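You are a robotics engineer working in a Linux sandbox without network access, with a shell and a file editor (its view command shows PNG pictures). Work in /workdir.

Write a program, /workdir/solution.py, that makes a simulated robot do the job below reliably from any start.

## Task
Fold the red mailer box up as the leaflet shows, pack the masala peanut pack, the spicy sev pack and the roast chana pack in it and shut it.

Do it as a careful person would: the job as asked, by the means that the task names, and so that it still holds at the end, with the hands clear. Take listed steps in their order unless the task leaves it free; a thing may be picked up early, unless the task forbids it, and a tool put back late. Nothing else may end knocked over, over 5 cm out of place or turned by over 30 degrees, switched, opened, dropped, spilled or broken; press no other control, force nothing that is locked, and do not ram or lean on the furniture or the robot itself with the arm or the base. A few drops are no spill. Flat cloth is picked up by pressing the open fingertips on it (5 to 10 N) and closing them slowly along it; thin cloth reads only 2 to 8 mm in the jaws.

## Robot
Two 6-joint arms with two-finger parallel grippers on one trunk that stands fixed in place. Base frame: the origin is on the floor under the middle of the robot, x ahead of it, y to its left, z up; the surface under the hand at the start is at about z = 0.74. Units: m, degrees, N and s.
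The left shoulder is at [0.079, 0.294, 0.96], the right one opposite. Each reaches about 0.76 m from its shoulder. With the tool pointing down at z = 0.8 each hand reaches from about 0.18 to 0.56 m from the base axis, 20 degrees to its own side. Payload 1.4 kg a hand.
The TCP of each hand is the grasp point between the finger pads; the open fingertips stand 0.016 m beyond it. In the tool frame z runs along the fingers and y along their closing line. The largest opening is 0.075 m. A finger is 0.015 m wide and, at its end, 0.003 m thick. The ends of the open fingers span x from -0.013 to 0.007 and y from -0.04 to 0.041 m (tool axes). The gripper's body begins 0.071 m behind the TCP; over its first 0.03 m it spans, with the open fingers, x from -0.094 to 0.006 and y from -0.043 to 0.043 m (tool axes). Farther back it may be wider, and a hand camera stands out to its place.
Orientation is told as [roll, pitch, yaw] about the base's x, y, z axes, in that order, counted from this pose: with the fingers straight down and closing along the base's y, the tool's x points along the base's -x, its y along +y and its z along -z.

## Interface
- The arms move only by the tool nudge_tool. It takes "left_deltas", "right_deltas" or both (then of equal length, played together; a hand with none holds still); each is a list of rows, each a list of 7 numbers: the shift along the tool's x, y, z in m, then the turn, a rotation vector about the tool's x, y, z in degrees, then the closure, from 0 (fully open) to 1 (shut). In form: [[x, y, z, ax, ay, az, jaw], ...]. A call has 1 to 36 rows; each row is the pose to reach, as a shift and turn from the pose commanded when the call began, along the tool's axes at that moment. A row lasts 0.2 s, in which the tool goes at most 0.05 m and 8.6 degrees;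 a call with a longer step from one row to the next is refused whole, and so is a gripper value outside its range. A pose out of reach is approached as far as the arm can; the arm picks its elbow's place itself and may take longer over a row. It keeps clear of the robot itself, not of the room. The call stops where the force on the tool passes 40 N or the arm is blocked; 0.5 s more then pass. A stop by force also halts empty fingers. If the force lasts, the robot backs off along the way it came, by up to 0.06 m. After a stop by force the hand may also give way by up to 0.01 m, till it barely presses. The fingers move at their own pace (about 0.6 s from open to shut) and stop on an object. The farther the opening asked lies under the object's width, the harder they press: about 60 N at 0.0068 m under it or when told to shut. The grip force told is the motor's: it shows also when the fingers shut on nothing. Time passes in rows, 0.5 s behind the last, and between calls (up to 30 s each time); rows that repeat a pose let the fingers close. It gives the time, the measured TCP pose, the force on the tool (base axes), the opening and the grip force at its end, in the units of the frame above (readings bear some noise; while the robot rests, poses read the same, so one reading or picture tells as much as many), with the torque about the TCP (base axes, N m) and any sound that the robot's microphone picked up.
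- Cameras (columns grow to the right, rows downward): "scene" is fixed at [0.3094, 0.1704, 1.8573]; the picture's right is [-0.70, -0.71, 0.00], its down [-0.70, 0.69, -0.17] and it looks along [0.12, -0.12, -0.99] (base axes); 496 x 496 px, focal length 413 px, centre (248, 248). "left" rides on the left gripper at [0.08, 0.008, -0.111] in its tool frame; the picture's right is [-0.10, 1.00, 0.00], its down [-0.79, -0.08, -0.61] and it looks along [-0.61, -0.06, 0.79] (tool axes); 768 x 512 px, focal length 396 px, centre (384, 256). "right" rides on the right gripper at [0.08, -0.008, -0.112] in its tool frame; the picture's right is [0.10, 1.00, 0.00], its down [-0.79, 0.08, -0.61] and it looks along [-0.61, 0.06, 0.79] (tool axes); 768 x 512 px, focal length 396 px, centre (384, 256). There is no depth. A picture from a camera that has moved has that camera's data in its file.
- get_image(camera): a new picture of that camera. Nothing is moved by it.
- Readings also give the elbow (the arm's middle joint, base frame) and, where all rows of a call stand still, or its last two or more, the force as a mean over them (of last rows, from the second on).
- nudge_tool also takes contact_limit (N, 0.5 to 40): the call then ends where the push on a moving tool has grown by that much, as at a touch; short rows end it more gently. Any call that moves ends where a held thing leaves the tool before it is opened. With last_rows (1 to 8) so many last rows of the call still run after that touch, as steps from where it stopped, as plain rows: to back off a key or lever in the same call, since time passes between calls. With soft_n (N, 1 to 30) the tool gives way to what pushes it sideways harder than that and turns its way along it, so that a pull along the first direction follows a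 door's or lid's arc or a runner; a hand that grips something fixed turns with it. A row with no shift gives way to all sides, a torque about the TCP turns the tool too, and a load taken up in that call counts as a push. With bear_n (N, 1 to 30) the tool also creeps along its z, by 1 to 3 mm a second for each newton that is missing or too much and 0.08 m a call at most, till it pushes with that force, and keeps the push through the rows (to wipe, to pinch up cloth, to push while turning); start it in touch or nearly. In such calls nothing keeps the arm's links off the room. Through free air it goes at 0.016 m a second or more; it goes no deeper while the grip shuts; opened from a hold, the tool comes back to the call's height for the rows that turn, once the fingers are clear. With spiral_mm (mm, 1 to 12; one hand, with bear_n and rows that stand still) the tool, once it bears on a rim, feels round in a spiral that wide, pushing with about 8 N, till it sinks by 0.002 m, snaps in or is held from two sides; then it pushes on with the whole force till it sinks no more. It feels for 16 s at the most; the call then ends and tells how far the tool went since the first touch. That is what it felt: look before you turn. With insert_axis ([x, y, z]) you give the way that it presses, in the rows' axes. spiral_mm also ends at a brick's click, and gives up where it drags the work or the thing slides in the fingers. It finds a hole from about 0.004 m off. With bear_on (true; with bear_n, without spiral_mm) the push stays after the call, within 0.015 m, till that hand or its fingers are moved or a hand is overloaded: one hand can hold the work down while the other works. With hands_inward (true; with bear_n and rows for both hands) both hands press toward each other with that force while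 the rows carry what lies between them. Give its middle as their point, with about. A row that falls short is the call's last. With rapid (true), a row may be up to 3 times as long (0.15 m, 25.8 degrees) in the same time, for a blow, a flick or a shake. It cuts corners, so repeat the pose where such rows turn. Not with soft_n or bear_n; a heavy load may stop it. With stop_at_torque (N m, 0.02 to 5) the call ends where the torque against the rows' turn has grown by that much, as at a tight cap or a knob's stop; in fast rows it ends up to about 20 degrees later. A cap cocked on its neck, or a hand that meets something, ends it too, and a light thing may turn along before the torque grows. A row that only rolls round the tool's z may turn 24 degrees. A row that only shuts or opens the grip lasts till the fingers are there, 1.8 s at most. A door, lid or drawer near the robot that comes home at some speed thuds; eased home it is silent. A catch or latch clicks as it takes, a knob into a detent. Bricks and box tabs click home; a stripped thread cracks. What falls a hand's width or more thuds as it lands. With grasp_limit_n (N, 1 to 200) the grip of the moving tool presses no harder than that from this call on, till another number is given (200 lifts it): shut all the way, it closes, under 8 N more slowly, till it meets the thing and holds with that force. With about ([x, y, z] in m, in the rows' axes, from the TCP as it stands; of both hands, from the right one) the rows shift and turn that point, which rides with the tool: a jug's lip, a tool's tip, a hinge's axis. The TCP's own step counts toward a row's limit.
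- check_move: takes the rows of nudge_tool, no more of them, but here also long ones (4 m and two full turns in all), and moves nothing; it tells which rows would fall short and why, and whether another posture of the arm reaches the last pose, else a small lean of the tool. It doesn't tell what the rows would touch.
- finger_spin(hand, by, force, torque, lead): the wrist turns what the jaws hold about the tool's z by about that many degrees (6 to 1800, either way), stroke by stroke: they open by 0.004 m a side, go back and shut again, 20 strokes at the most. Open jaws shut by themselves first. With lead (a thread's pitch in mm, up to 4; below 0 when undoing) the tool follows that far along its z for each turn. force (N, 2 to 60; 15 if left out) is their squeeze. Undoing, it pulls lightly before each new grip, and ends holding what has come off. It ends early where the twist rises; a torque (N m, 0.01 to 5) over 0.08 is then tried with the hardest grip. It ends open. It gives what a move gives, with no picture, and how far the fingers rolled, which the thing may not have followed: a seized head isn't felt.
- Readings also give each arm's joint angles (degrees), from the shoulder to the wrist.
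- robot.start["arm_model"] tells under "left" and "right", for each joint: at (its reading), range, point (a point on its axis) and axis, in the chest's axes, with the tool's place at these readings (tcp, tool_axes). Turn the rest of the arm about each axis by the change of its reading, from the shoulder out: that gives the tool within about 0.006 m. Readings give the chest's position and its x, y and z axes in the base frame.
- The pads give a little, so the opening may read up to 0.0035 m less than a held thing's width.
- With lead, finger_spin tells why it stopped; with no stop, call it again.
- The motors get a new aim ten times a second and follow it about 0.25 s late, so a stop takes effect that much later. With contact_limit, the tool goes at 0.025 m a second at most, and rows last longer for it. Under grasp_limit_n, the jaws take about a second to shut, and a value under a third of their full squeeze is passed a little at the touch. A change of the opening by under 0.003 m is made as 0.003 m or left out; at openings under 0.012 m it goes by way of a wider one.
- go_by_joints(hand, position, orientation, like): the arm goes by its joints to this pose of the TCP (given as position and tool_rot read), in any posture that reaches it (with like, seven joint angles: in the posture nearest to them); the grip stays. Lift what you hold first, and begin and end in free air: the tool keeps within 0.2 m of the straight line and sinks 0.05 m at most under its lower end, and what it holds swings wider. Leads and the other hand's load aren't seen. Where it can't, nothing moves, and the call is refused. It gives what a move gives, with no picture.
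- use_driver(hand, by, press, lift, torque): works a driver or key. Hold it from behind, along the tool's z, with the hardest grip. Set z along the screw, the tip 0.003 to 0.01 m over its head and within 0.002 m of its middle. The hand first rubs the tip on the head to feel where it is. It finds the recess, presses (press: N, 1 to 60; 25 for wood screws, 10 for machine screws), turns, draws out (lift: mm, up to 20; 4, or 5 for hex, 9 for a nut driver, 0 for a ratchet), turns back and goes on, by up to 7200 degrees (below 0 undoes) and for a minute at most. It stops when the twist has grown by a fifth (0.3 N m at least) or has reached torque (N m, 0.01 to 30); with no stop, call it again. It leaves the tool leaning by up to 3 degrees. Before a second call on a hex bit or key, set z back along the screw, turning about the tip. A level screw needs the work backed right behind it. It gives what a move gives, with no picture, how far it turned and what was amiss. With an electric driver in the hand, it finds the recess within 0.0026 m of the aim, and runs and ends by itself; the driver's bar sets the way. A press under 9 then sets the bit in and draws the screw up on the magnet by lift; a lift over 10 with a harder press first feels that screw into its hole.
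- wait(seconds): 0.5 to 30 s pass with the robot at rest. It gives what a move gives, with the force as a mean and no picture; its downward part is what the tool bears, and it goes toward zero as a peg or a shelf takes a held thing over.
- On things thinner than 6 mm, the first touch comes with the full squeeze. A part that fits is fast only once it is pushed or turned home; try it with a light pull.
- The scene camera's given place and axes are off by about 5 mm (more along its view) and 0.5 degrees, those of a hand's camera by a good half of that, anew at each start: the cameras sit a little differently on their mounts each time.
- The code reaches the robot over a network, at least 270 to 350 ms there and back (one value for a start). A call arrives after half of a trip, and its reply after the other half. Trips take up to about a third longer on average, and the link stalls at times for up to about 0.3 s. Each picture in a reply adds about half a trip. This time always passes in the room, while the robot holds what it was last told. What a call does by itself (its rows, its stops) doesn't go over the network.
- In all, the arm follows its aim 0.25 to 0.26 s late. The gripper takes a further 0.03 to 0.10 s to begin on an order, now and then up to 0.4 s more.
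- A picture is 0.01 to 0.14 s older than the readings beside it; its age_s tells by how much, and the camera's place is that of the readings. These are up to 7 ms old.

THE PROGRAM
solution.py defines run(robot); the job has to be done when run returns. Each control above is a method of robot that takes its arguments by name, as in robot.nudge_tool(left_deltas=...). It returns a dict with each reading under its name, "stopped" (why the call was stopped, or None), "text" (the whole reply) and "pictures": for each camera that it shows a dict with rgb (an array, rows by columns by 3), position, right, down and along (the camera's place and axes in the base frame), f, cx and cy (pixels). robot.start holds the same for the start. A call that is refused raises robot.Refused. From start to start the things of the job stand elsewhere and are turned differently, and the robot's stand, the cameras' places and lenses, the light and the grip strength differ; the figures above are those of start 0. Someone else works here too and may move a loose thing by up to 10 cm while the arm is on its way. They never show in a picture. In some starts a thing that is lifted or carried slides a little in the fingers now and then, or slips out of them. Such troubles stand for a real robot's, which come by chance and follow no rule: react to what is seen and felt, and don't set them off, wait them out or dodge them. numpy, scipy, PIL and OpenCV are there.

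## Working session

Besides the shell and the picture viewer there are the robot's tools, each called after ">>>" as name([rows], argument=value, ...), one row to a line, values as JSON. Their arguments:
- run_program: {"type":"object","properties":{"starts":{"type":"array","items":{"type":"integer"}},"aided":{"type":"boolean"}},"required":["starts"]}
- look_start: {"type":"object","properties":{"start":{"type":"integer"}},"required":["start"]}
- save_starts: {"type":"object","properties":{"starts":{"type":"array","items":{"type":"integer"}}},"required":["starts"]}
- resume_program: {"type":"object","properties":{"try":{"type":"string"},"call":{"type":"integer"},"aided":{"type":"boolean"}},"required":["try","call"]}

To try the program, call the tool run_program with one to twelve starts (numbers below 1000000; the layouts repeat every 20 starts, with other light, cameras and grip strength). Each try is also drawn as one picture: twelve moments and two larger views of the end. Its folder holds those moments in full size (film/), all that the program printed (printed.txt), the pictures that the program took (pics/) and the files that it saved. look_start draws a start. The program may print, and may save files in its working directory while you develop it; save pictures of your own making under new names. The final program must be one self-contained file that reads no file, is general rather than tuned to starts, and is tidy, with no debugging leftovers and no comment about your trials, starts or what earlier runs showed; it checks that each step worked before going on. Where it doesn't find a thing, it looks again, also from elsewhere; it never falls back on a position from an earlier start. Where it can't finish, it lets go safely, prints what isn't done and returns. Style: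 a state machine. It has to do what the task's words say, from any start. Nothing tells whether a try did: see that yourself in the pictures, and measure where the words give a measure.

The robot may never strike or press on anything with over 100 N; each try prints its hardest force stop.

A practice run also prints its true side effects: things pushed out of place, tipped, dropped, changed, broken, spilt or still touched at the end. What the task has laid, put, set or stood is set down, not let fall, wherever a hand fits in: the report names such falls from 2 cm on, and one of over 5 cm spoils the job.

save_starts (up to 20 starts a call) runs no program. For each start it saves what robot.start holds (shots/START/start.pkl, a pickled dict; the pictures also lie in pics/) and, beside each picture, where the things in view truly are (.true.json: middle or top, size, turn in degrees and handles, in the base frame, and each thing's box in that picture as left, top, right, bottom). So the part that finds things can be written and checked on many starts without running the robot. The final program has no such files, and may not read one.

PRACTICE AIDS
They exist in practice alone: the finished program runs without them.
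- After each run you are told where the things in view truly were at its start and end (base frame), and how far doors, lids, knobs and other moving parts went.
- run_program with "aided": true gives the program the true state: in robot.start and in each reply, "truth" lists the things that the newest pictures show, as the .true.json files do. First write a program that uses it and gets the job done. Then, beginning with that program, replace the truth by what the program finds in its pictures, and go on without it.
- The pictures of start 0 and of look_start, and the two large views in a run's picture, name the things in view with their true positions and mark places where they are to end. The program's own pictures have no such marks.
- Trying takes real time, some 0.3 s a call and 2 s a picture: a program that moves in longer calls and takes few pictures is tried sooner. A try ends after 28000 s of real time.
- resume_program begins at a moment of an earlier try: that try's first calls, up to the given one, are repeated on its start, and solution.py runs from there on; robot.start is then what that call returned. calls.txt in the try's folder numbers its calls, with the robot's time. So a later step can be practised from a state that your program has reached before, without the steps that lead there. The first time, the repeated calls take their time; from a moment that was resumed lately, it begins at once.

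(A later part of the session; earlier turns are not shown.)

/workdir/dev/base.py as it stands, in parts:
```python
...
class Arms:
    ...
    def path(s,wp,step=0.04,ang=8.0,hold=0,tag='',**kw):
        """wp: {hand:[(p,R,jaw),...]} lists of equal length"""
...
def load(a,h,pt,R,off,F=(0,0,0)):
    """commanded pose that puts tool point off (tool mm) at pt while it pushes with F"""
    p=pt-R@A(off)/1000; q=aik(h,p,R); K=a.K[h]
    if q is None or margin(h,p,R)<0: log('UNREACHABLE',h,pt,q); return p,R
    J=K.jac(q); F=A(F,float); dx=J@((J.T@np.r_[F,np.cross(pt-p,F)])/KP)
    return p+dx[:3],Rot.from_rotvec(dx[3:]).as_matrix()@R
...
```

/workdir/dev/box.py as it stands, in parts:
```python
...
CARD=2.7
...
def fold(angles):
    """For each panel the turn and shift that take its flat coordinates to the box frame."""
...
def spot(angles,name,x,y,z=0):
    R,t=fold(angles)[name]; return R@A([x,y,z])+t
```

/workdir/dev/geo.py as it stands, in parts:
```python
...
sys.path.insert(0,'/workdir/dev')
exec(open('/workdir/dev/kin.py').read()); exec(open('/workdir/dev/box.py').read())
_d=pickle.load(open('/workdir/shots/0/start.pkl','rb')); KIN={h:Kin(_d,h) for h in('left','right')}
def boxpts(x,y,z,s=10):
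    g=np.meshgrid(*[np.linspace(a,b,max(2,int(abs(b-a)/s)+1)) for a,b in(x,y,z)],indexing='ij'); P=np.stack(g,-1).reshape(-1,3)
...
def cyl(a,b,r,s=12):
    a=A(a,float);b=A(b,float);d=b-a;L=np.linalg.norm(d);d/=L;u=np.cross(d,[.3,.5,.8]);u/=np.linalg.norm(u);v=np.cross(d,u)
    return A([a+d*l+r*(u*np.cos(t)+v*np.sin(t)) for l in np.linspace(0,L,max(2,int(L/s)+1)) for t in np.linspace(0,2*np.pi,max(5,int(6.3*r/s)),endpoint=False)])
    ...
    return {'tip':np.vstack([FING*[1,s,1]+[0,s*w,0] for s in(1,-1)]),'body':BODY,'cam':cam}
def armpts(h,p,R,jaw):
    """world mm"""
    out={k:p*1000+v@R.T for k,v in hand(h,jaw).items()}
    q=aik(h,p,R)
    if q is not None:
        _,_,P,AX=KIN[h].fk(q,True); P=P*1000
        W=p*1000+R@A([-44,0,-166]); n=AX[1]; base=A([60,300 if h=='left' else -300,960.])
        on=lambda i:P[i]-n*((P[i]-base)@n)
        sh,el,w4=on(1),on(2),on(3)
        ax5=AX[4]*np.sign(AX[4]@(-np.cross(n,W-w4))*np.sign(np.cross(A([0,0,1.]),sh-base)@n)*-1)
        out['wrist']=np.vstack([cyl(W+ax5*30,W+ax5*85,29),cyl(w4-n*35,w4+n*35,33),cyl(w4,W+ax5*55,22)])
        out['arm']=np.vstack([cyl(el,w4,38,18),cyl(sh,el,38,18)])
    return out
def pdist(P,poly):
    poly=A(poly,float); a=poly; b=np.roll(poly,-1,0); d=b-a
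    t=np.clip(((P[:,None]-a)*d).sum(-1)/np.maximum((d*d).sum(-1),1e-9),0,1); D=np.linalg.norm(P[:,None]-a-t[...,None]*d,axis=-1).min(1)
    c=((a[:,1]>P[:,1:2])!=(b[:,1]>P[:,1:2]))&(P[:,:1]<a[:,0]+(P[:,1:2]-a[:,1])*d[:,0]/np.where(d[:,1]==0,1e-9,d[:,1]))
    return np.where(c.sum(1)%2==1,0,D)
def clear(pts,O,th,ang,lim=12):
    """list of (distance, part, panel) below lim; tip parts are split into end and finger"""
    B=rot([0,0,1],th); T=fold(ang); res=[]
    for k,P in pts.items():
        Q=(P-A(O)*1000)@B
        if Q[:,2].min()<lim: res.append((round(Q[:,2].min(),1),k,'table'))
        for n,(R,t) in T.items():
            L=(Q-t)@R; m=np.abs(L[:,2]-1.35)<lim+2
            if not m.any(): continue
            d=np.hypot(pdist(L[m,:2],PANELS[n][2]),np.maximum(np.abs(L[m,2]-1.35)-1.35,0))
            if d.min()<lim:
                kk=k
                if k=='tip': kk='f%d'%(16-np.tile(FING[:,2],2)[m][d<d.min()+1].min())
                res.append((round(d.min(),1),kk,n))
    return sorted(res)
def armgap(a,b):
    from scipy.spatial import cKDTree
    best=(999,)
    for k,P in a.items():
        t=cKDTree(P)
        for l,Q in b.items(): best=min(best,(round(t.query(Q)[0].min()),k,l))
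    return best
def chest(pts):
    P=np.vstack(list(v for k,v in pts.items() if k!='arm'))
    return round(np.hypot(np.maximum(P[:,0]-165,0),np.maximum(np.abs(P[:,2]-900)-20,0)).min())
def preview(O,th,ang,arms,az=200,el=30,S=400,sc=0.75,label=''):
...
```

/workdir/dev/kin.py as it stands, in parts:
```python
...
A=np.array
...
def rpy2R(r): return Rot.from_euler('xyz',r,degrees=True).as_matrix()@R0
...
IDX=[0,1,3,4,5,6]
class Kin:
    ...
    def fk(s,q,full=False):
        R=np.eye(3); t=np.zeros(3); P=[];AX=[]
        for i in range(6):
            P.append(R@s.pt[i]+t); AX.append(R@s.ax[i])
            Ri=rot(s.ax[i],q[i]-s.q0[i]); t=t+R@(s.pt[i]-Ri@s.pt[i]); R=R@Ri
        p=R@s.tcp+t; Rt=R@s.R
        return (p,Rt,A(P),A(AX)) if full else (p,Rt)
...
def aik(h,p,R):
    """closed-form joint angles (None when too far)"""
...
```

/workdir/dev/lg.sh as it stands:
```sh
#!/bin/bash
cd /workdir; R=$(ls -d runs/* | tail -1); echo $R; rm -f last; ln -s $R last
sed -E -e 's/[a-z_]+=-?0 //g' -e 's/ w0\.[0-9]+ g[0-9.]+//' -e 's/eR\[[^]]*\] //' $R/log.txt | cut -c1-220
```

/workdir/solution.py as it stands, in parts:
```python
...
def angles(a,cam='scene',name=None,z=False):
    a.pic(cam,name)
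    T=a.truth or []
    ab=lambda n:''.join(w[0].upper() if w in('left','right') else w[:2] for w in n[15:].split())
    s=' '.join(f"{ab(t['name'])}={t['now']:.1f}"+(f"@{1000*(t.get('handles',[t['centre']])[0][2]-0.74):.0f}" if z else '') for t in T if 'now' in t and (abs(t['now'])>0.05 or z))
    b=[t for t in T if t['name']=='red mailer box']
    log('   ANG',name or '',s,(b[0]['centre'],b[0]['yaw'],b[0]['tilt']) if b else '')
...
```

>>> run_program(starts=[0], aided=true)

```text
start 0: the program ran to its end; ended at 49 s after 30 calls; force stops 0; side effects: none; picture: runs/016_start0/film.png
truly, at the start (base frame, m): red mailer box middle [0.424, 0.196, 0.741], turned -102.0 degrees; masala peanut pack middle [0.352, -0.226, 0.757], turned -77.0 degrees; red mailer box inside top [0.427, 0.195, 0.743], turned -102.0 degrees; spicy sev pack middle [0.426, -0.205, 0.757], turned -74.0 degrees; roast chana pack middle [0.499, -0.184, 0.757], turned -71.0 degrees; red mailer box front wall middle [0.337, 0.214, 0.741], turned to 0.0 degrees (shut 90.0, open 0.0); red mailer box right front ear middle [0.314, 0.101, 0.741], turned to -0.0 degrees (shut 90.0, open 0.0); red mailer box right outer wall middle [0.398, 0.072, 0.741], turned to -0.0 degrees (shut 90.0, open 0.0); red mailer box left front ear middle [0.361, 0.326, 0.741], turned to -0.0 degrees (shut 90.0, open 0.0); red mailer box right wall top middle [0.391, 0.037, 0.741], turned to 0.0 degrees (shut 90.0, open 0.0); red mailer box back wall middle [0.511, 0.178, 0.741], turned to -0.0 degrees (shut 90.0, open 0.0); red mailer box left outer wall middle [0.449, 0.319, 0.741], turned to -0.0 degrees (shut 90.0, open 0.0); red mailer box right back ear middle [0.486, 0.065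, 0.741], turned to 0.0 degrees (shut 90.0, open 0.0); red mailer box right inner wall middle [0.384, 0.003, 0.741], turned to 0.0 degrees (shut 90.0, open 0.0); red mailer box left wall top middle [0.456, 0.354, 0.741], turned to 0.0 degrees (shut 90.0, open 0.0); red mailer box left back ear middle [0.533, 0.291, 0.741], turned to 0.0 degrees (shut 90.0, open 0.0)
truly, at the end (base frame, m): red mailer box middle [0.39, 0.2, 0.741], turned -102.0 degrees; masala peanut pack middle [0.352, -0.226, 0.757], turned -77.0 degrees; red mailer box inside top [0.394, 0.199, 0.743], turned -102.0 degrees; spicy sev pack middle [0.426, -0.205, 0.757], turned -74.0 degrees; roast chana pack middle [0.499, -0.184, 0.757], turned -71.0 degrees; red mailer box front wall middle [0.303, 0.217, 0.742], turned to 0.0 degrees (shut 90.0, open 0.0); red mailer box back wall middle [0.477, 0.182, 0.741], turned to -0.0 degrees (shut 90.0, open 0.0); red mailer box right outer wall middle [0.364, 0.076, 0.742], turned to 0.0 degrees (shut 90.0, open 0.0); red mailer box left outer wall middle [0.415, 0.323, 0.742], turned to 0.0 degrees (shut 90.0, open 0.0); red mailer box right front ear middle [0.281, 0.105, 0.742], turned to 0.0 degrees (shut 90.0, open 0.0); red mailer box left front ear middle [0.327, 0.33, 0.742], turned to 0.0 degrees (shut 90.0, open 0.0); red mailer box right back ear middle [0.452, 0.069, 0.742], turned to 0.0 degrees (shut 90.0, open 0.0); red mailer box left back ear middle [0.499, 0.295, 0.742], turned to 0.0 degrees (shut 90.0, open 0.0); red mailer box right wall top middle [0.357, 0.041, 0.742], turned to 0.0 degrees (shut 90.0, open 0.0); red mailer box left wall top middle [0.422, 0.358, 0.742], turned to 0.0 degrees (shut 90.0, open 0.0); red mailer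 box lid middle [0.563, 0.164, 0.742], turned to 0.0 degrees (shut 90.0, open 0.0)
truly, parts that move: red mailer box front wall turns from 90 (shut) to 0 (open) degrees: 0 at the start, 0 to 0 on the way, 0 at the end; red mailer box right front ear turns from 90 (shut) to 0 (open) degrees: -0 at the start, -0 to -0 on the way, 0 at the end; red mailer box right outer wall turns from 90 (shut) to 0 (open) degrees: -0 at the start, -0 to 0.1 on the way, 0 at the end; red mailer box left front ear turns from 90 (shut) to 0 (open) degrees: -0 at the start, -0 to -0 on the way, 0 at the end; red mailer box right wall top turns from 90 (shut) to 0 (open) degrees: 0 at the start, 0 to 0 on the way, 0 at the end; red mailer box back wall turns from 90 (shut) to 0 (open) degrees: -0 at the start, -0 to -0 on the way, -0 at the end; red mailer box left outer wall turns from 90 (shut) to 0 (open) degrees: -0 at the start, -0 to -0 on the way, 0 at the end; red mailer box right back ear turns from 90 (shut) to 0 (open) degrees: 0 at the start, 0 to 0 on the way, 0 at the end
```

```bash
cd /workdir; dev/lg.sh | grep -v '^t'
```

```text
runs/016_start0
N 12 90 0 hand [-27.1  -1.4   0.4] [-0.7 -2.2 -0. ] box [-27.   2.   0.] [0.  0.  0.7] F [ -5.    0.  -12.8]
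N 12 90 0 hand [-5.3 -2.6  0.1] [-0.2  1.3 22.8] box [0. 0. 0.] [0. 0. 0.] F [  0.5   0.4 -11.4]
N 5 90 0 hand [34.7 -1.  -0.1] [ 0.4  1.  -0.3] box [23. -1.  0.] [ 0.  0. -1.] F [ 2.  -0.  -4.8]
N 20 90 0 hand [-16.4  -2.4  -0.6] [-1.1 -3.9  0.1] box [-16.   0.   0.] [0. 0. 0.] F [ -7.5  -0.7 -22.8]
N 12 70 0 hand [13.4  3.7 -1.2] [1.4 5.4 0.5] box [10.  1.  0.] [0. 0. 0.] F [  7.7  -0.7 -18.9]
N 12 90 1 hand [-27.5  -2.1   0.6] [-0.9 -2.4 -0. ] box [-24.   2.   0.] [0. 0. 0.] F [ -5.    0.  -12.9]
```

```bash
cd /workdir
python3 - <<'E'
import pickle,sys,numpy as np
sys.path.insert(0,'dev')
from kin import *
np.set_printoptions(precision=4,suppress=True,linewidth=200)
for s in range(0,20,2):
    d=pickle.load(open(f'shots/{s}/start.pkl','rb'))
    o=[]
    for h in('left','right'):
        p=A(d[h+'_position']);R=rpy2R(d[h+'_tool_rot']); o.append(np.round(aik(h,p,R)-A(d[h+'_joint angles'])[IDX],1)); o.append(np.round(p,2))
    print(s,d['chest position'],*o)
K=Kin(d,'left'); q=A([0,0,90,0,90,0.]); print(*K.fk(q,True),sep='\n')
K=Kin(d,'right'); print(K.fk(q,True)[3])
E
```

```text
0 [0.0001, -0.0001, 0.96] [-0.   0.1 -0.   0.   0.1  0.1] [0.35 0.19 0.95] [-0.  -0.1  0.1 -0.   0.  -0. ] [ 0.32 -0.53  0.95]
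2 [0.0002, 0.0, 0.9601] [ 0.1 -0.1  0.1 -0.1  0.1 -0. ] [0.31 0.11 0.98] [ 0.  -0.   0.1  0.  -0.  -0.1] [ 0.36 -0.17  0.95]
4 [-0.0, -0.0, 0.96] [ 0.   0.   0.1 -0.1 -0.   0. ] [0.35 0.17 0.95] [ 0.   0.   0.  -0.1  0.   0. ] [ 0.27 -0.45  0.98]
6 [0.0001, -0.0, 0.9599] [ 0.1 -0.1  0.1 -0.1  0.   0.1] [0.31 0.12 0.95] [-0.1 -0.   0.1 -0.1 -0.  -0.1] [ 0.33 -0.53  0.95]
8 [-0.0, 0.0001, 0.96] [ 0.  -0.   0.  -0.1 -0.  -0.1] [0.34 0.19 0.95] [ 0.1 -0.   0.  -0.   0.1  0.1] [ 0.33 -0.52  0.95]
10 [0.0002, -0.0, 0.9599] [ 0.  -0.  -0.  -0.1 -0.1  0. ] [0.31 0.13 0.95] [ 0.  -0.   0.1 -0.1  0.   0. ] [ 0.33 -0.52  0.95]
12 [-0.0001, 0.0, 0.9601] [ 0.  -0.   0.1 -0.1  0.1  0. ] [0.35 0.18 0.95] [ 0.1 -0.   0.2 -0.2  0.   0.1] [ 0.3  -0.14  1.02]
14 [-0.0, -0.0001, 0.96] [-0.   0.   0.1 -0.1 -0.   0.1] [0.32 0.09 0.95] [-0.   0.1 -0.  -0.1  0.  -0. ] [ 0.34 -0.19  0.95]
16 [0.0, 0.0, 0.9601] [ 0.   0.1 -0.  -0.   0.   0. ] [0.31 0.12 0.98] [-0.   0.   0.1 -0.1 -0.1 -0. ] [ 0.35 -0.18  0.95]
18 [-0.0, 0.0001, 0.96] [-0.  -0.   0.1 -0.1 -0.   0.1] [0.26 0.06 1.01] [ 0.1  0.   0.1 -0.1 -0.   0.1] [ 0.38 -0.25  0.95]
[0.5653 0.3001 1.24  ]
[[ 0.     -0.0001  1.    ]
 [-0.      1.      0.0001]
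 [-1.     -0.      0.    ]]
[[0.06   0.3001 0.9191]
 [0.08   0.3001 0.96  ]
 [0.08   0.3001 1.2239]
 [0.325  0.3001 1.284 ]
 [0.399  0.3001 1.3235]
 [0.4343 0.3001 1.284 ]]
[[ 0.      0.     -1.    ]
 [ 0.      1.      0.    ]
 [ 0.      1.      0.    ]
 [ 0.      1.     -0.    ]
 [-0.0001  0.      1.    ]
 [-1.     -0.0001 -0.    ]]
[[ 0.      0.      1.    ]
 [ 0.0001  1.      0.    ]
 [ 0.0001  1.      0.    ]
 [ 0.0001  1.     -0.    ]
 [-0.      0.     -1.    ]
 [ 1.     -0.0001 -0.0001]]
```

```bash
cd /workdir; cat > dev/lib.py <<'E'
import numpy as np
from scipy.spatial.transform import Rotation

# Lengths are in mm and angles in degrees throughout; only the calls to the robot use metres.
HANDS=('left','right')
SIDE={'left':1,'right':-1}
TABLE=740.0
EX,EY,EZ=np.eye(3)
TIP=np.array([0,0,16.0])
DOWN=np.diag([-1.0,1,-1])
JOINT_LOW=np.array([-148,-88,2,-88,2,-118.0])
JOINT_HIGH=np.array([173,118,175,88,178,118.0])
JOINT_STIFFNESS=np.array([80,80,80,10,10,10.0])*1000      # N mm per radian

def vec(*a): return np.array(a,float)
def sind(a): return np.sin(np.radians(a))
def cosd(a): return np.cos(np.radians(a))
def unit(v): return v/np.linalg.norm(v)
def turn(v):
    """Rotation matrix of a rotation vector in degrees."""
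    t=np.linalg.norm(v)
    if t<1e-9: return np.eye(3)
    K=np.array([[0,-v[2],v[1]],[v[2],0,-v[0]],[-v[1],v[0],0]])/t
    return np.eye(3)+sind(t)*K+(1-cosd(t))*K@K
def rot(axis,angle): return turn(unit(np.asarray(axis,float))*angle)
def turn_of(R): return Rotation.from_matrix(R).as_rotvec(degrees=True)
def tool(az,el,roll=0):
    """Fingers towards azimuth az, el below level; at roll 0 they close level and the camera is behind."""
    return rot(EZ,az)@rot(EY,el-90)@DOWN@rot(EZ,roll)

def forward(hand,q):
    """TCP, tool axes, and a point and the axis of each joint."""
    s=SIDE[hand]; u=vec(cosd(q[0]),-s*sind(q[0]),0); n=np.cross(EZ,u)
    d=lambda a:sind(a)*u+cosd(a)*EZ
    foot=vec(60,300*s,960); shoulder=foot+20*u; elbow=shoulder+264*d(q[1])
    a=q[1]+q[2]; bend=elbow+245*d(a)+60*d(a-90)
    wrist=bend+74*d(a+q[3]); up=d(a+q[3]-90)
    z=rot(s*up,q[4]-90)@d(a+q[3]); x=rot(-s*z,q[5])@-up
    return (wrist+166*z+44*x,np.c_[x,np.cross(z,x),z],
            np.array([foot,shoulder,elbow,bend,wrist,wrist]),np.array([-s*EZ,n,n,n,s*up,-s*z]))

def inverse(hand,p,R):
    """Joint angles for a pose of the TCP, or None when it is too far."""
    s=SIDE[hand]; z=R[:,2]; W=p+R@vec(-44,0,-166)-vec(60,300*s,960)
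    az=np.arctan2(W[1],W[0]); u=vec(np.cos(az),np.sin(az),0)
    pitch=np.arctan2(-z[2],z@u)
    r=W@u-20-74*np.cos(pitch); h=W[2]+74*np.sin(pitch)
    upper,fore,D=264,np.hypot(245,60),np.hypot(r,h)
    if not 30<D<upper+fore: return None
    a1=np.arctan2(h,r)+np.arccos((upper**2+D*D-fore**2)/(2*upper*D))
    a2=np.arctan2(h-upper*np.sin(a1),r-upper*np.cos(a1))-np.arctan2(60,245)
    x0=-(np.sin(pitch)*u+np.cos(pitch)*EZ)
    return np.degrees([-s*az,np.pi/2-a1,a1-a2,pitch+a2,np.pi/2+s*np.arcsin(np.clip(z@np.cross(EZ,u),-1,1)),
                       -s*np.arctan2(np.cross(x0,R[:,0])@z,x0@R[:,0])])

def margin(hand,p,R):
    """Degrees left to the nearest joint limit."""
    q=inverse(hand,p,R)
    return -99.0 if q is None else float(np.minimum(q-JOINT_LOW,JOINT_HIGH-q).min())

class Aim:
    """Where a point of the tool is to be, how the tool is turned, and what it pushes with."""
    def __init__(self,point,R,at=TIP,push=(0,0,0),jaw=None,st=None):
        self.point,self.R,self.at,self.push,self.jaw=vec(*point),R,vec(*at),vec(*push),jaw
        self.st=st
    @property
    def tcp(self): return self.point-self.R@self.at
    def but(self,**change):
        new=Aim(self.point,self.R,self.at,self.push,self.jaw,self.st)
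        for name,value in change.items(): setattr(new,name,vec(*value) if name in('point','at','push') else value)
        return new

class Trouble(Exception):
    """A step did not go as planned."""

class Arms:
    def __init__(self,robot):
        self.robot=robot; self.reading=robot.start
        self.sent={h:self.pose(h) for h in HANDS}
        self.jaw={h:float(np.clip(1-self.width(h)/75,0,1)) for h in HANDS}
        self.aim={h:Aim(self.sent[h][0],self.sent[h][1],(0,0,0)) for h in HANDS}
    def pose(self,hand):
        R=Rotation.from_euler('xyz',self.reading[hand+'_tool_rot'],degrees=True).as_matrix()@DOWN
        return vec(*self.reading[hand+'_position'])*1000,R
    def width(self,hand): return self.reading[hand+'_grip_width']*1000
    def where(self,hand,at=None):
        p,R=self.pose(hand); return p+R@(self.aim[hand].at if at is None else at)
    def command(self,hand,aim):
        """The pose to ask for, so that the soft joints give way to the aim under its push."""
        p,R=aim.tcp,aim.R
        q=inverse(hand,p,R)
        if q is None or not aim.push.any(): return p,R
        _,_,points,axes=forward(hand,q)
        torque=np.cross(axes,aim.point-points)@aim.push
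        p1,R1,_,_=forward(hand,q+np.degrees(torque/JOINT_STIFFNESS))
        return p1,R1
    def force(self,hand):
        """What the aimed point pushes with, from how far the joints give way."""
        q,qc=inverse(hand,*self.pose(hand)),inverse(hand,*self.sent[hand])
        if q is None or qc is None: return np.zeros(3)
        _,_,points,axes=forward(hand,q); trust=vec(.25,.15,.15,1,1,1)
        J=np.cross(axes,self.where(hand)-points)
        return np.linalg.lstsq(J*trust[:,None],JOINT_STIFFNESS*np.radians(qc-q)*trust,rcond=None)[0]
    def move(self,hand,*aims,**how): return self.play({hand:aims},**how)
    def play(self,paths,step=40,bend=8,rest=0,tag='',**options):
        """Take the hands through their aims, side by side, in rows of at most step mm and bend degrees."""
        rows={}
        for hand,aims in paths.items():
            rows[hand]=[]; (p0,R0),j0=self.sent[hand],self.jaw[hand]
            for aim in aims:
                p,R=self.command(hand,aim); jaw=j0 if aim.jaw is None else aim.jaw; v=turn_of(R0.T@R)
                n=max(1,int(np.ceil(np.linalg.norm(p-p0)/step)),int(np.ceil(np.linalg.norm(v)/bend)))
                rows[hand]+=[(p0+(p-p0)*k/n,R0@turn(v*k/n),j0+(jaw-j0)*k/n) for k in range(1,n+1)]
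                p0,R0,j0=p,R,jaw
            self.aim[hand]=aims[-1]
        count=max(map(len,rows.values()))+rest
        for hand in rows: rows[hand]+=rows[hand][-1:]*(count-len(rows[hand]))
        for first in range(0,count,36):
            call=dict(options)
            for hand in rows:
                p0,R0=self.sent[hand]
                call[hand+'_deltas']=[[*map(float,R0.T@(p-p0)/1000),*map(float,turn_of(R0.T@R)),float(jaw)] for p,R,jaw in rows[hand][first:first+36]]
            self.reading=reply=self.robot.nudge_tool(**call)
            short=[key for key in reply if 'reach' in key]
            for hand in rows:
                p,R,self.jaw[hand]=rows[hand][min(first+36,count)-1]
                self.sent[hand]=self.pose(hand) if reply['stopped'] or any(key.startswith(hand) for key in short) else (p,R)
            show(self,rows,tag)
            if reply['stopped'] or short: raise Trouble(reply['stopped'] or '; '.join(f'{k}: {reply[k]}' for k in short))
        return reply
    def swing(self,**goals):
        """Free moves along straight lines in the joints."""
        paths={}
        for hand,aims in goals.items():
            q0=inverse(hand,*self.sent[hand]); paths[hand]=[]
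            for aim in aims:
                q=inverse(hand,aim.tcp,aim.R)
                if q is None: raise Trouble(f'the {hand} hand cannot reach {aim.point.round()}')
                p0,R0=forward(hand,q0)[:2]
                n=int(np.ceil(max(np.linalg.norm(aim.tcp-p0)/38,np.linalg.norm(turn_of(R0.T@aim.R))/7.4,np.abs(q-q0).max()/10,1)))
                paths[hand]+=[Aim(*forward(hand,q0+(q-q0)*k/n)[:2],at=(0,0,0),jaw=aim.jaw) for k in range(1,n)]+[aim]
                q0=q
        return self.play(paths,step=49,bend=8.5,tag='swing')
E
cat > dev/dbg.py <<'E'
np.set_printoptions(precision=1,suppress=True,linewidth=200)
A=np.array
_LOG=open('log.txt','w')
def log(*a): print(*a,file=_LOG); _LOG.flush()
CTX={}
def show(s,hs,tag):
    r=s.reading; b=CTX.get('box')
    for h in hs:
        if tag=='swing': continue
        w=s.where(h); e=w-s.aim[h].point; F=s.force(h)
        if b: w=b.local(w); e=b.R.T@e; F=b.R.T@F
        log(f"t{r['time']:.0f} {tag} {h[0]} at{w} e{e} F{F} w{s.width(h):.1f}")
    ex={k:v for k,v in r.items() if not any(k==h+'_'+x for h in HANDS for x in ('position','tool_rot','wrist_force','wrist_torque','grip_width','grip_force','joint angles','elbow')) and k not in('text','time','truth','pictures','chest position','chest axes') and 'allow a turn' not in k and 'mean force' not in k and v}
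    if ex: log('   ',ex)
TN={'front wall':'front','back wall':'back','lid':'lid','tuck flap':'tuck'}
for _s,_n in(('left','L'),('right','R')):
    for _a,_b in(('front ear','fear'),('back ear','bear'),('outer wall','outer'),('wall top','top'),('inner wall','inner'),('lid wing','wing')): TN[f'{_s} {_a}']=_b+_n
def peek(arms,box,cam='scene',name=None,keep=True):
    import pickle
    r=arms.robot.get_image(camera=cam); T=r.get('truth') or []
    if name: pickle.dump({'pic':r['pictures'][cam],'truth':T,'read':{k:v for k,v in arms.reading.items() if k not in('pictures','arm_model')}},open(f'{name}_{cam}.pkl','wb'))
    ang={TN[t['name'][15:]]:t['now'] for t in T if 'now' in t}
    b=[t for t in T if t['name']=='red mailer box']
    if keep:
        box.angles.update(ang)
        if b: box.place(b[0]['centre'][0]*1000,b[0]['centre'][1]*1000,(b[0]['yaw']+270)%360-180 if abs(((b[0]['yaw']+90-box.yaw)+180)%360-180)<90 else (b[0]['yaw']+90)%360-180)
    if T: log('  SEE',name or '',{k:v for k,v in ang.items() if abs(v)>0.5},(b[0]['centre'],b[0]['yaw']+90,b[0]['tilt']) if b else '')
    return ang
E
cat >> dev/box.py <<'E'
class Box:
    """Where the box stands and how far each crease is folded."""
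    def __init__(self,x,y,yaw):
        self.angles={}; self.place(x,y,yaw)
    def place(self,x,y,yaw): self.origin,self.yaw,self.R=vec(x,y,TABLE),yaw,rot(EZ,yaw)
    def world(self,p): return self.origin+self.R@vec(*p)
    def local(self,p): return self.R.T@(p-self.origin)
    def aim(self,point,R,at=TIP,push=(0,0,0),jaw=None,st=None):
        return Aim(self.world(point),self.R@R,at,self.R@vec(*push),jaw,st)
E
sed -i 's/R@A(\[x,y,z\])+t/R@vec(x,y,z)+t/' dev/box.py
python3 - <<'E'
s=open('/workdir/dev/geo.py').read()
s=s.replace("exec(open('/workdir/dev/kin.py').read()); exec(open('/workdir/dev/box.py').read())\n_d=pickle.load(open('/workdir/shots/0/start.pkl','rb')); KIN={h:Kin(_d,h) for h in('left','right')}\n","exec(open('/workdir/dev/lib.py').read()); exec(open('/workdir/dev/box.py').read()); A=np.array\n")
a=s.index("def armpts"); b=s.index("def pdist")
s=s[:a]+'''def armpts(h,p,R,jaw):
    """world mm"""
    out={k:p+v@R.T for k,v in hand(h,jaw).items()}
    q=inverse(h,p,R)
    if q is not None:
        _,_,P,AX=forward(h,q); n=AX[1]; up=AX[4]*SIDE[h]; W=P[4]
        out['wrist']=np.vstack([cyl(W+up*30,W+up*85,29),cyl(P[3]-n*35,P[3]+n*35,33),cyl(P[3],W+up*55,22)])
        out['arm']=np.vstack([cyl(P[2],P[3],38,18),cyl(P[1],P[2],38,18)])
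    return out
'''+s[b:]
s=s.replace("A(O)*1000","A(O)")
open('/workdir/dev/geo.py','w').write(s)
E
cat > dev/mk.sh <<'E'
#!/bin/bash
# usage: mk.sh files... -> solution.py (lib, box, dbg, files)
cd /workdir; cat dev/lib.py dev/box.py dev/dbg.py "$@" > solution.py
E
cat > dev/dry.py <<'E'
"""mock run: joint margins and clearances of the aims. usage: dry.py [start] [tags to draw]"""
import pickle,sys,os,json,glob,numpy as np,cv2
os.makedirs('/tmp/dry',exist_ok=True); os.chdir('/tmp/dry'); sys.path[:0]=['/workdir','/workdir/dev']; sys.dont_write_bytecode=True
import solution as S, geo as G
from scipy.spatial.transform import Rotation as Rot
start=int(sys.argv[1]) if len(sys.argv)>1 else 0; draw=sys.argv[2].split(',') if len(sys.argv)>2 else []
LIM=float(os.environ.get('LIM',8)); ims=[]
T={}
for f in glob.glob(f'/workdir/shots/{start}/pics/*.true.json'):
    d=json.load(open(f)); d=d if isinstance(d,list) else d.get('things',d)
    for t in d: T[t['name']]=t
class R:
    def __init__(s):
        s.start=pickle.load(open(f'/workdir/shots/{start}/start.pkl','rb')); s.start['truth']=list(T.values()); s.start['mock']=1
        s.st={k:v for k,v in s.start.items() if k not in('arm_model','pictures')}
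    def wait(s,**k): return dict(s.st)
    def get_image(s,camera): return {'pictures':s.start['pictures']}
def play(self,paths,step=40,bend=8,rest=0,tag='',**o):
    box=S.CTX['box']; self.reading=dict(self.reading); worst={}; mm=(99,); gap=(999,); ch=999
    seq={}
    for h,aims in paths.items():
        seq[h]=[]; a0=self.aim[h]; j0=self.jaw[h]
        for a in aims:
            j=j0 if a.jaw is None else a.jaw; v=S.turn_of(a0.R.T@a.R); n=1 if a.st or tag=='swing' else int(max(1,np.linalg.norm(a.tcp-a0.tcp)/15,np.linalg.norm(v)/10))
            seq[h]+=[(a0.tcp+(a.tcp-a0.tcp)*k/n,a0.R@S.turn(v*k/n),j0+(j-j0)*k/n,a) for k in range(1,n+1)]; a0,j0=a,j
    for i in range(max(map(len,seq.values()))):
        for h in paths:
            p,Rr,j,a=seq[h][min(i,len(seq[h])-1)]; self.jaw[h]=j; self.aim[h]=a; self.sent[h]=(p,Rr)
            self.reading[h+'_position']=list(p/1000); self.reading[h+'_tool_rot']=list(Rot.from_matrix(Rr@S.DOWN).as_euler('xyz',degrees=True)); self.reading[h+'_grip_width']=max(0.075*(1-j),0.002)
            m=min(S.margin(h,p,Rr),S.margin(h,*self.command(h,a)) if np.allclose(p,a.tcp) else 99)
            if m<mm[0]: mm=(round(m),h[0],S.inverse(h,p,Rr))
            if a.st:
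                st=dict(a.st)
                if 'pose' in st: box.place(*st.pop('pose'))
                box.angles.update(st)
        pts={h:G.armpts(h,*self.sent[h],self.jaw[h]) for h in S.HANDS}
        gap=min(gap,G.armgap(pts['left'],pts['right']))
        for h in S.HANDS:
            if h in paths: ch=min(ch,G.chest(pts[h]))
            for d,part,panel in G.clear(pts[h],box.origin,box.yaw,box.angles,LIM):
                if part[0]=='f' and int(part[1:])<=12 or (part=='tip' and panel=='table'): continue
                k=(h[0],'f' if part[0]=='f' else part,panel)
                if d<worst.get(k,(99,))[0]: worst[k]=(d,part)
    out=' '.join(f'{k[0]}.{v[1]}-{k[2]}:{v[0]:.0f}' for k,v in sorted(worst.items(),key=lambda x:x[1][0])[:6])
    if mm[0]<6: out+=f' MARGIN{mm}'
    if gap[0]<30: out+=f' GAP{gap}'
    if ch<15: out+=f' CHEST{ch}'
    if out: print(start,tag,out)
    if tag in draw:
        for az,el in ((box.yaw+270,15),(box.yaw+180,15),(180,89)): ims.append(G.preview(box.origin,box.yaw,box.angles,[pts['left'],pts['right']],az,el,label=tag))
    return self.reading
S.Arms.play=play
S.run(R())
if ims:
    while len(ims)%3: ims.append(ims[0]*0)
    cv2.imwrite('/tmp/m.png',np.vstack([np.hstack(ims[i:i+3]) for i in range(0,len(ims),3)]))
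E
cat > dev/lg.sh <<'E'
#!/bin/bash
cd /workdir; R=$(ls -d runs/* | tail -1); echo $R; rm -f last; ln -s $R last
sed -E -e 's/ +/ /g' -e 's/\[ /[/g' -e "s/'//g" $R/log.txt | cut -c1-240
E
cat > dev/steps.py <<'E'
PAD=37.5
def hold(arms,box,hand,point,R,force=22):
    """Pin the base to the table with the shut fingertips."""
    x,y=point
    arms.swing(**{hand:[box.aim((x,y,CARD)-R[:,2]*70,R,jaw=1)]})
    arms.move(hand,box.aim((x,y,CARD+4),R),box.aim((x,y,CARD-4),R,push=(0,0,-2)),step=15,tag='hold0')
    spot_=arms.where(hand)
    arms.move(hand,Aim(spot_,box.R@R,push=(0,0,-force)),step=12,tag='hold')
def unhold(arms,hand,by=80):
    aim=arms.aim[hand].but(point=arms.where(hand),push=(0,0,0))
    arms.move(hand,aim,aim.but(point=aim.point+(0,0,12)),aim.but(point=aim.point+(0,0,12)-aim.R[:,2]*by),step=20,tag='unhold')
def lift_edge(arms,box,hand,panel,hinge,edge,inward,R,squeeze,need,angles,R_end=None):
    """Press a finger's pad on an edge of the flat card and raise it by friction."""
    inward=vec(*inward); at=vec(0,-PAD*np.sign(R[:,1]@inward),16); edge=vec(*edge,0); out=edge-12*inward
    arms.swing(**{hand:[box.aim(out+(0,0,60),R,at,jaw=0)]})
    arms.move(hand,box.aim(out+(0,0,12),R,at),tag='above')
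    arms.move(hand,box.aim(out-(0,0,6),R,at,(0,0,-1)),step=6,rest=1,tag='touch')
    level=box.local(arms.where(hand))[2]*EZ
    arms.move(hand,box.aim(out+level,R,at,(0,0,-1)),box.aim(edge+level+14*inward,R,at,(0,0,-1)),step=5,rest=1,tag='slide')
    met=box.local(arms.where(hand))
    arms.move(hand,box.aim(met,R,at,squeeze*inward-2*EZ),step=5,rest=1,tag='squeeze')
    shift=box.local(arms.where(hand))-edge
    aims=[]
    for a in angles:
        Rp,tp=fold({**box.angles,hinge:a})[panel]
        aims.append(box.aim(Rp@edge+tp+shift,R,at,Rp@(squeeze*inward+need*min(1,a/12)*EZ),st={hinge:a}))
    arms.move(hand,*aims,step=6,tag='lift')
    return aims[-1],box.R@Rp@inward,shift
def let_edge_go(arms,hand,aim,inward):
    here=aim.but(point=arms.where(hand),push=(0,0,0))
    arms.move(hand,here,here.but(point=here.point-15*inward+5*EZ),step=10,tag='letgo')

def reach_el(hand,box,point,az,roll,top=75):
    for el in range(top,29,-5):
        aim=box.aim((*point,CARD),tool(az,el,roll))
        q=inverse(hand,aim.tcp,aim.R)
        if q is not None and q[2]>32 and margin(hand,aim.tcp,aim.R)>12: return tool(az,el,roll)
    raise Trouble('out of reach')
def radial(hand,box,point):
    d=box.R.T@(box.world((*point,0))-vec(60,300*SIDE[hand],0)); return np.degrees(np.arctan2(d[1],d[0]))

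def front_wall(arms,box):
    hp=(28,-40); az=max(radial('right',box,hp),60)
    hold(arms,box,'right',hp,reach_el('right',box,hp,az,90,50))
    Y=35
    for yaw in range(0,30,3):
        R=rot(EY,-9)@tool(-90+yaw,90)
        a=box.aim((-100,Y,0),R)
        if margin('left',a.tcp,a.R)>10: break
    aim,inward,shift=lift_edge(arms,box,'left','front','front',(-121.6,Y),EX,R,6.5,2.7,range(0,56,5))
    peek(arms,box,'left','f1')
    let_edge_go(arms,'left',aim,inward); box.angles['front']=38
    peek(arms,box,'left','f2')
    at=aim.at; a0=box.angles['front']; deep=R[:,2]*22
    top=lambda a:spot({'front':a},'front',-121.6,Y)+shift
    arms.move('left',box.aim(top(a0)+(-12,0,10),R,at),box.aim(top(a0)+deep+(-12,0,0),R,at),step=15,tag='behind')
    arms.move('left',*[box.aim(top(a)+deep,R,at,rot(EY,a)@EZ*2.7*min(1,(a-a0)/15),st={'front':a}) for a in np.linspace(a0,84,9)],step=8,tag='push')
    peek(arms,box,'left','f3')
    arms.move('left',box.aim(top(62)+deep+(-5,0,0),R,at,st={'front':68}),step=12,tag='back')
    peek(arms,box,'left','f4')
    grip=spot({'front':75},'front',-56.4-20,Y,1.35)+shift*(1,0,1)
    arms.move('left',box.aim(grip,R,jaw=0.35),step=12,tag='deep')
    unhold(arms,'right')
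    arms.move('left',box.aim(grip,R,jaw=1,st={'front':81}),rest=3,tag='pinch')
    peek(arms,box,'left','f5')
    return grip,R
E
cat > dev/e10.py <<'E'
def begin(robot):
    arms=Arms(robot); box=Box(424,196,-11.7); CTX['box']=box
    b=[t for t in robot.start.get('truth',[]) if t['name']=='red mailer box']
    if b and robot.start.get('mock'): box.place(b[0]['centre'][0]*1000,b[0]['centre'][1]*1000,b[0]['yaw']+90)
    return arms,box
def run(robot):
    arms,box=begin(robot)
    arms.swing(left=[Aim((300,330,900),tool(-45,90))],right=[Aim((330,-150,900),tool(45,70,45))])
    grip,R=front_wall(arms,box)
    arms.swing(right=[Aim((330,-200,900),tool(30,70,0))])
    p0=vec(*box.origin[:2],box.yaw); aims=[]
    for a,b in((p0,vec(390,200,40)),(vec(390,200,40),vec(385,130,70))):
        for k in np.linspace(0,1,8)[1:]:
            p=a+(b-a)*k; aims.append(Box(*p).aim(grip,R,st={'pose':p}))
    arms.move('left',*aims,step=15,bend=5,tag='carry')
    box.place(*p); peek(arms,box,'left','m1')
    h=vec(-56.4,0,1.35)
    for top in (100,110):
        arms.move('left',*[box.aim(h+rot(EY,a-81)@(grip-h),rot(EY,a-81)@R,push=(0,0,-2),st={'front':a}) for a in np.linspace(85,top,4)],step=8,bend=4,rest=1,tag='over')
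        peek(arms,box,'left',f'o{top}',False)
    arms.move('left',box.aim(h+rot(EY,14)@(grip-h),rot(EY,14)@R,jaw=1),box.aim(h+rot(EY,9)@(grip-h),rot(EY,9)@R,jaw=0.3,st={'front':90}),box.aim(h+rot(EY,9)@(grip-h)+(0,0,70),rot(EY,9)@R),step=15,tag='open')
    peek(arms,box,'left','r0')
    robot.wait(seconds=20); peek(arms,box,'left','r1')
E
dev/mk.sh dev/steps.py dev/e10.py; python3 dev/dry.py 0 lift,push,over
```

```text
0 swing  GAP(26, 'body', 'cam')
0 above  GAP(0, 'body', 'cam')
0 touch  GAP(3, 'body', 'cam')
0 slide  GAP(3, 'body', 'cam')
0 squeeze  GAP(3, 'body', 'cam')
0 lift  GAP(1, 'body', 'cam')
0 letgo  GAP(12, 'tip', 'cam')
0 behind l.f27-front:0 GAP(3, 'body', 'cam')
0 push l.f27-front:0 GAP(1, 'tip', 'cam')
0 back l.f31-front:0 GAP(2, 'tip', 'cam')
0 deep l.f50-front:0 GAP(1, 'body', 'cam')
0 unhold l.f50-front:0 GAP(1, 'body', 'cam')
0 pinch l.f50-front:0
0 swing l.f50-front:0
0 carry l.f50-front:0
0 over l.f50-front:0
0 over l.f50-front:0
0 open l.f50-front:0
```

View /tmp/m.png

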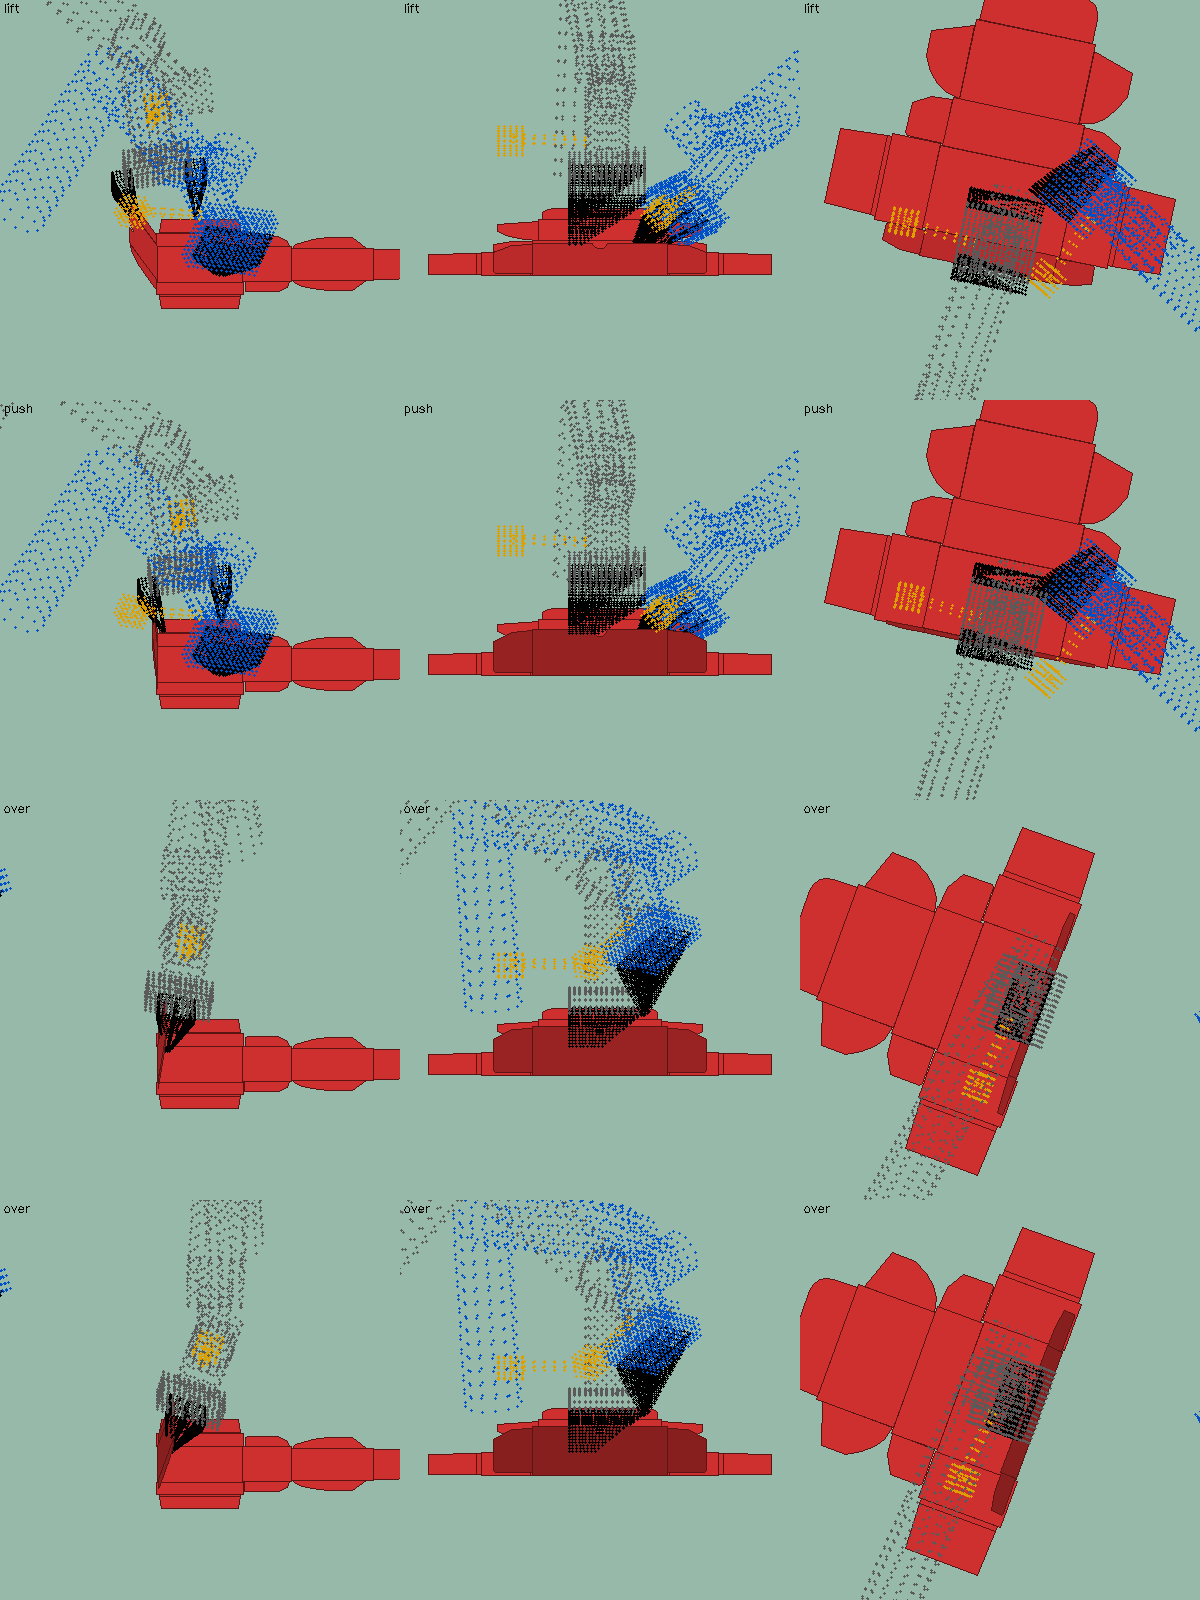

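```bash
cd /workdir; cat >> dev/geo.py <<'E'
def layouts():
    import json,glob
    L=[]
    for s in range(20):
        for f in glob.glob(f'/workdir/shots/{s}/pics/*.true.json'):
            d=json.load(open(f)); d=d if isinstance(d,list) else d.get('things',d)
            b=[t for t in d if t['name']=='red mailer box']
            if b: L.append((b[0]['centre'][0]*1000,b[0]['centre'][1]*1000,b[0]['yaw']+90)); break
    return L
def ease(h,a):
    q=inverse(h,a.tcp,a.R)
    return -99 if q is None else min(margin(h,a.tcp,a.R),q[2]-20)
def gpts(h,a,jaw=1): return {k:v for k,v in armpts(h,a.tcp,a.R,jaw if a.jaw is None else a.jaw).items()}
def merge(L): return {k:np.vstack([p[k] for p in L if k in p]) for k in('tip','body','cam')}
E
cat > /tmp/s.py <<'E'
import sys; sys.path.insert(0,'/workdir/dev')
from geo import *
L=layouts(); b0=Box(400,170,0)
for Y,hp in ((35,(28,-40)),(40,(25,-50))):
  R=rot(EY,-9)@tool(-90,90); at=(0,-37.5*np.sign(R[0,1]),16)
  sw=merge([gpts('left',b0.aim(p,R,at,jaw=0)) for p in((-125,Y,0),(-100,Y,50),(-58,Y,45),(-75,Y,20))])
  res=[]
  for az in range(50,121,10):
    for el in (35,40,45,50,55):
      for roll in (0,30,60,90,120):
        a=b0.aim((*hp,2.7),tool(az,el,roll)); P=merge([gpts('right',a)])
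        low=min(P['body'][:,2].min(),P['cam'][:,2].min())-740
        if low<14: continue
        g=armgap(sw,P)[0]
        if g<15: continue
        e=[ease('right',Box(*l).aim((*hp,2.7),tool(az,el,roll))) for l in L]
        res.append((sum(x>10 for x in e),round(min(e)),g,round(low),az,el,roll))
  print(Y,hp,sorted(res)[::-1][:12])
E
python3 /tmp/s.py
```

```text
35 (28, -40) [(np.int64(19), -99, 17, 19, 60, 40, 60), (np.int64(17), -99, 25, 17, 80, 40, 90), (17, -99, 23, 17, 70, 40, 90), (np.int64(17), -99, 22, 19, 80, 40, 60), (np.int64(17), -99, 19, 19, 70, 40, 60), (np.int64(17), -99, 18, 25, 80, 45, 90), (np.int64(17), -99, 16, 27, 80, 45, 60), (np.int64(17), -99, 16, 25, 70, 45, 90), (np.int64(15), -99, 28, 17, 90, 40, 90), (np.int64(15), -99, 25, 19, 90, 40, 60), (np.int64(13), -99, 22, 25, 90, 45, 90), (np.int64(13), -99, 19, 27, 90, 45, 60)]
40 (25, -50) [(np.int64(19), 10, 20, 19, 50, 40, 60), (np.int64(19), -99, 27, 19, 60, 40, 60), (np.int64(19), -99, 21, 27, 60, 45, 60), (np.int64(19), -99, 15, 27, 50, 45, 60), (np.int64(18), -99, 21, 17, 60, 40, 90), (np.int64(18), -99, 15, 25, 60, 45, 90), (np.int64(17), -99, 35, 17, 80, 40, 90), (np.int64(17), -99, 33, 17, 70, 40, 90), (np.int64(17), -99, 30, 19, 80, 40, 60), (np.int64(17), -99, 28, 25, 80, 45, 90), (np.int64(17), -99, 28, 19, 70, 40, 60), (np.int64(17), -99, 26, 25, 70, 45, 90)]
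```

```bash
cd /workdir; python3 - <<'E'
s=open('dev/steps.py').read()
s=s.replace("""    hp=(28,-40); az=max(radial('right',box,hp),60)
    hold(arms,box,'right',hp,reach_el('right',box,hp,az,90,50))
    Y=35""","""    hold(arms,box,'right',(25,-50),tool(70,45,60),18)
    Y=40""")
open('dev/steps.py','w').write(s)
E
dev/mk.sh dev/steps.py dev/e10.py; python3 dev/dry.py 0
```

```text
0 hold0 r.f15-base:0
0 hold r.f15-base:0
0 swing r.f15-base:0
0 above r.f15-base:0
0 touch r.f15-base:0
0 slide r.f15-base:0 GAP(19, 'tip', 'body')
0 squeeze r.f15-base:0 GAP(19, 'tip', 'body')
0 lift r.f15-base:0 r.cam-fearR:2 GAP(19, 'tip', 'body')
0 letgo r.f15-base:0 r.cam-fearR:2
0 behind r.f15-base:0 l.f27-front:0 r.cam-fearR:7 GAP(28, 'tip', 'body')
0 push l.f27-front:0 r.f15-base:0 r.cam-fearR:1 GAP(25, 'tip', 'body')
0 back l.f31-front:0 r.f15-base:0 r.cam-fearR:3
0 deep l.f50-front:0 r.f15-base:0 r.cam-fearR:3 GAP(23, 'tip', 'body')
0 unhold l.f50-front:0 r.f15-base:0 r.cam-fearR:3 GAP(16, 'tip', 'body')
0 pinch l.f50-front:0
0 swing l.f50-front:0
0 carry l.f50-front:0
0 over l.f50-front:0
0 over l.f50-front:0
0 open l.f50-front:0
```

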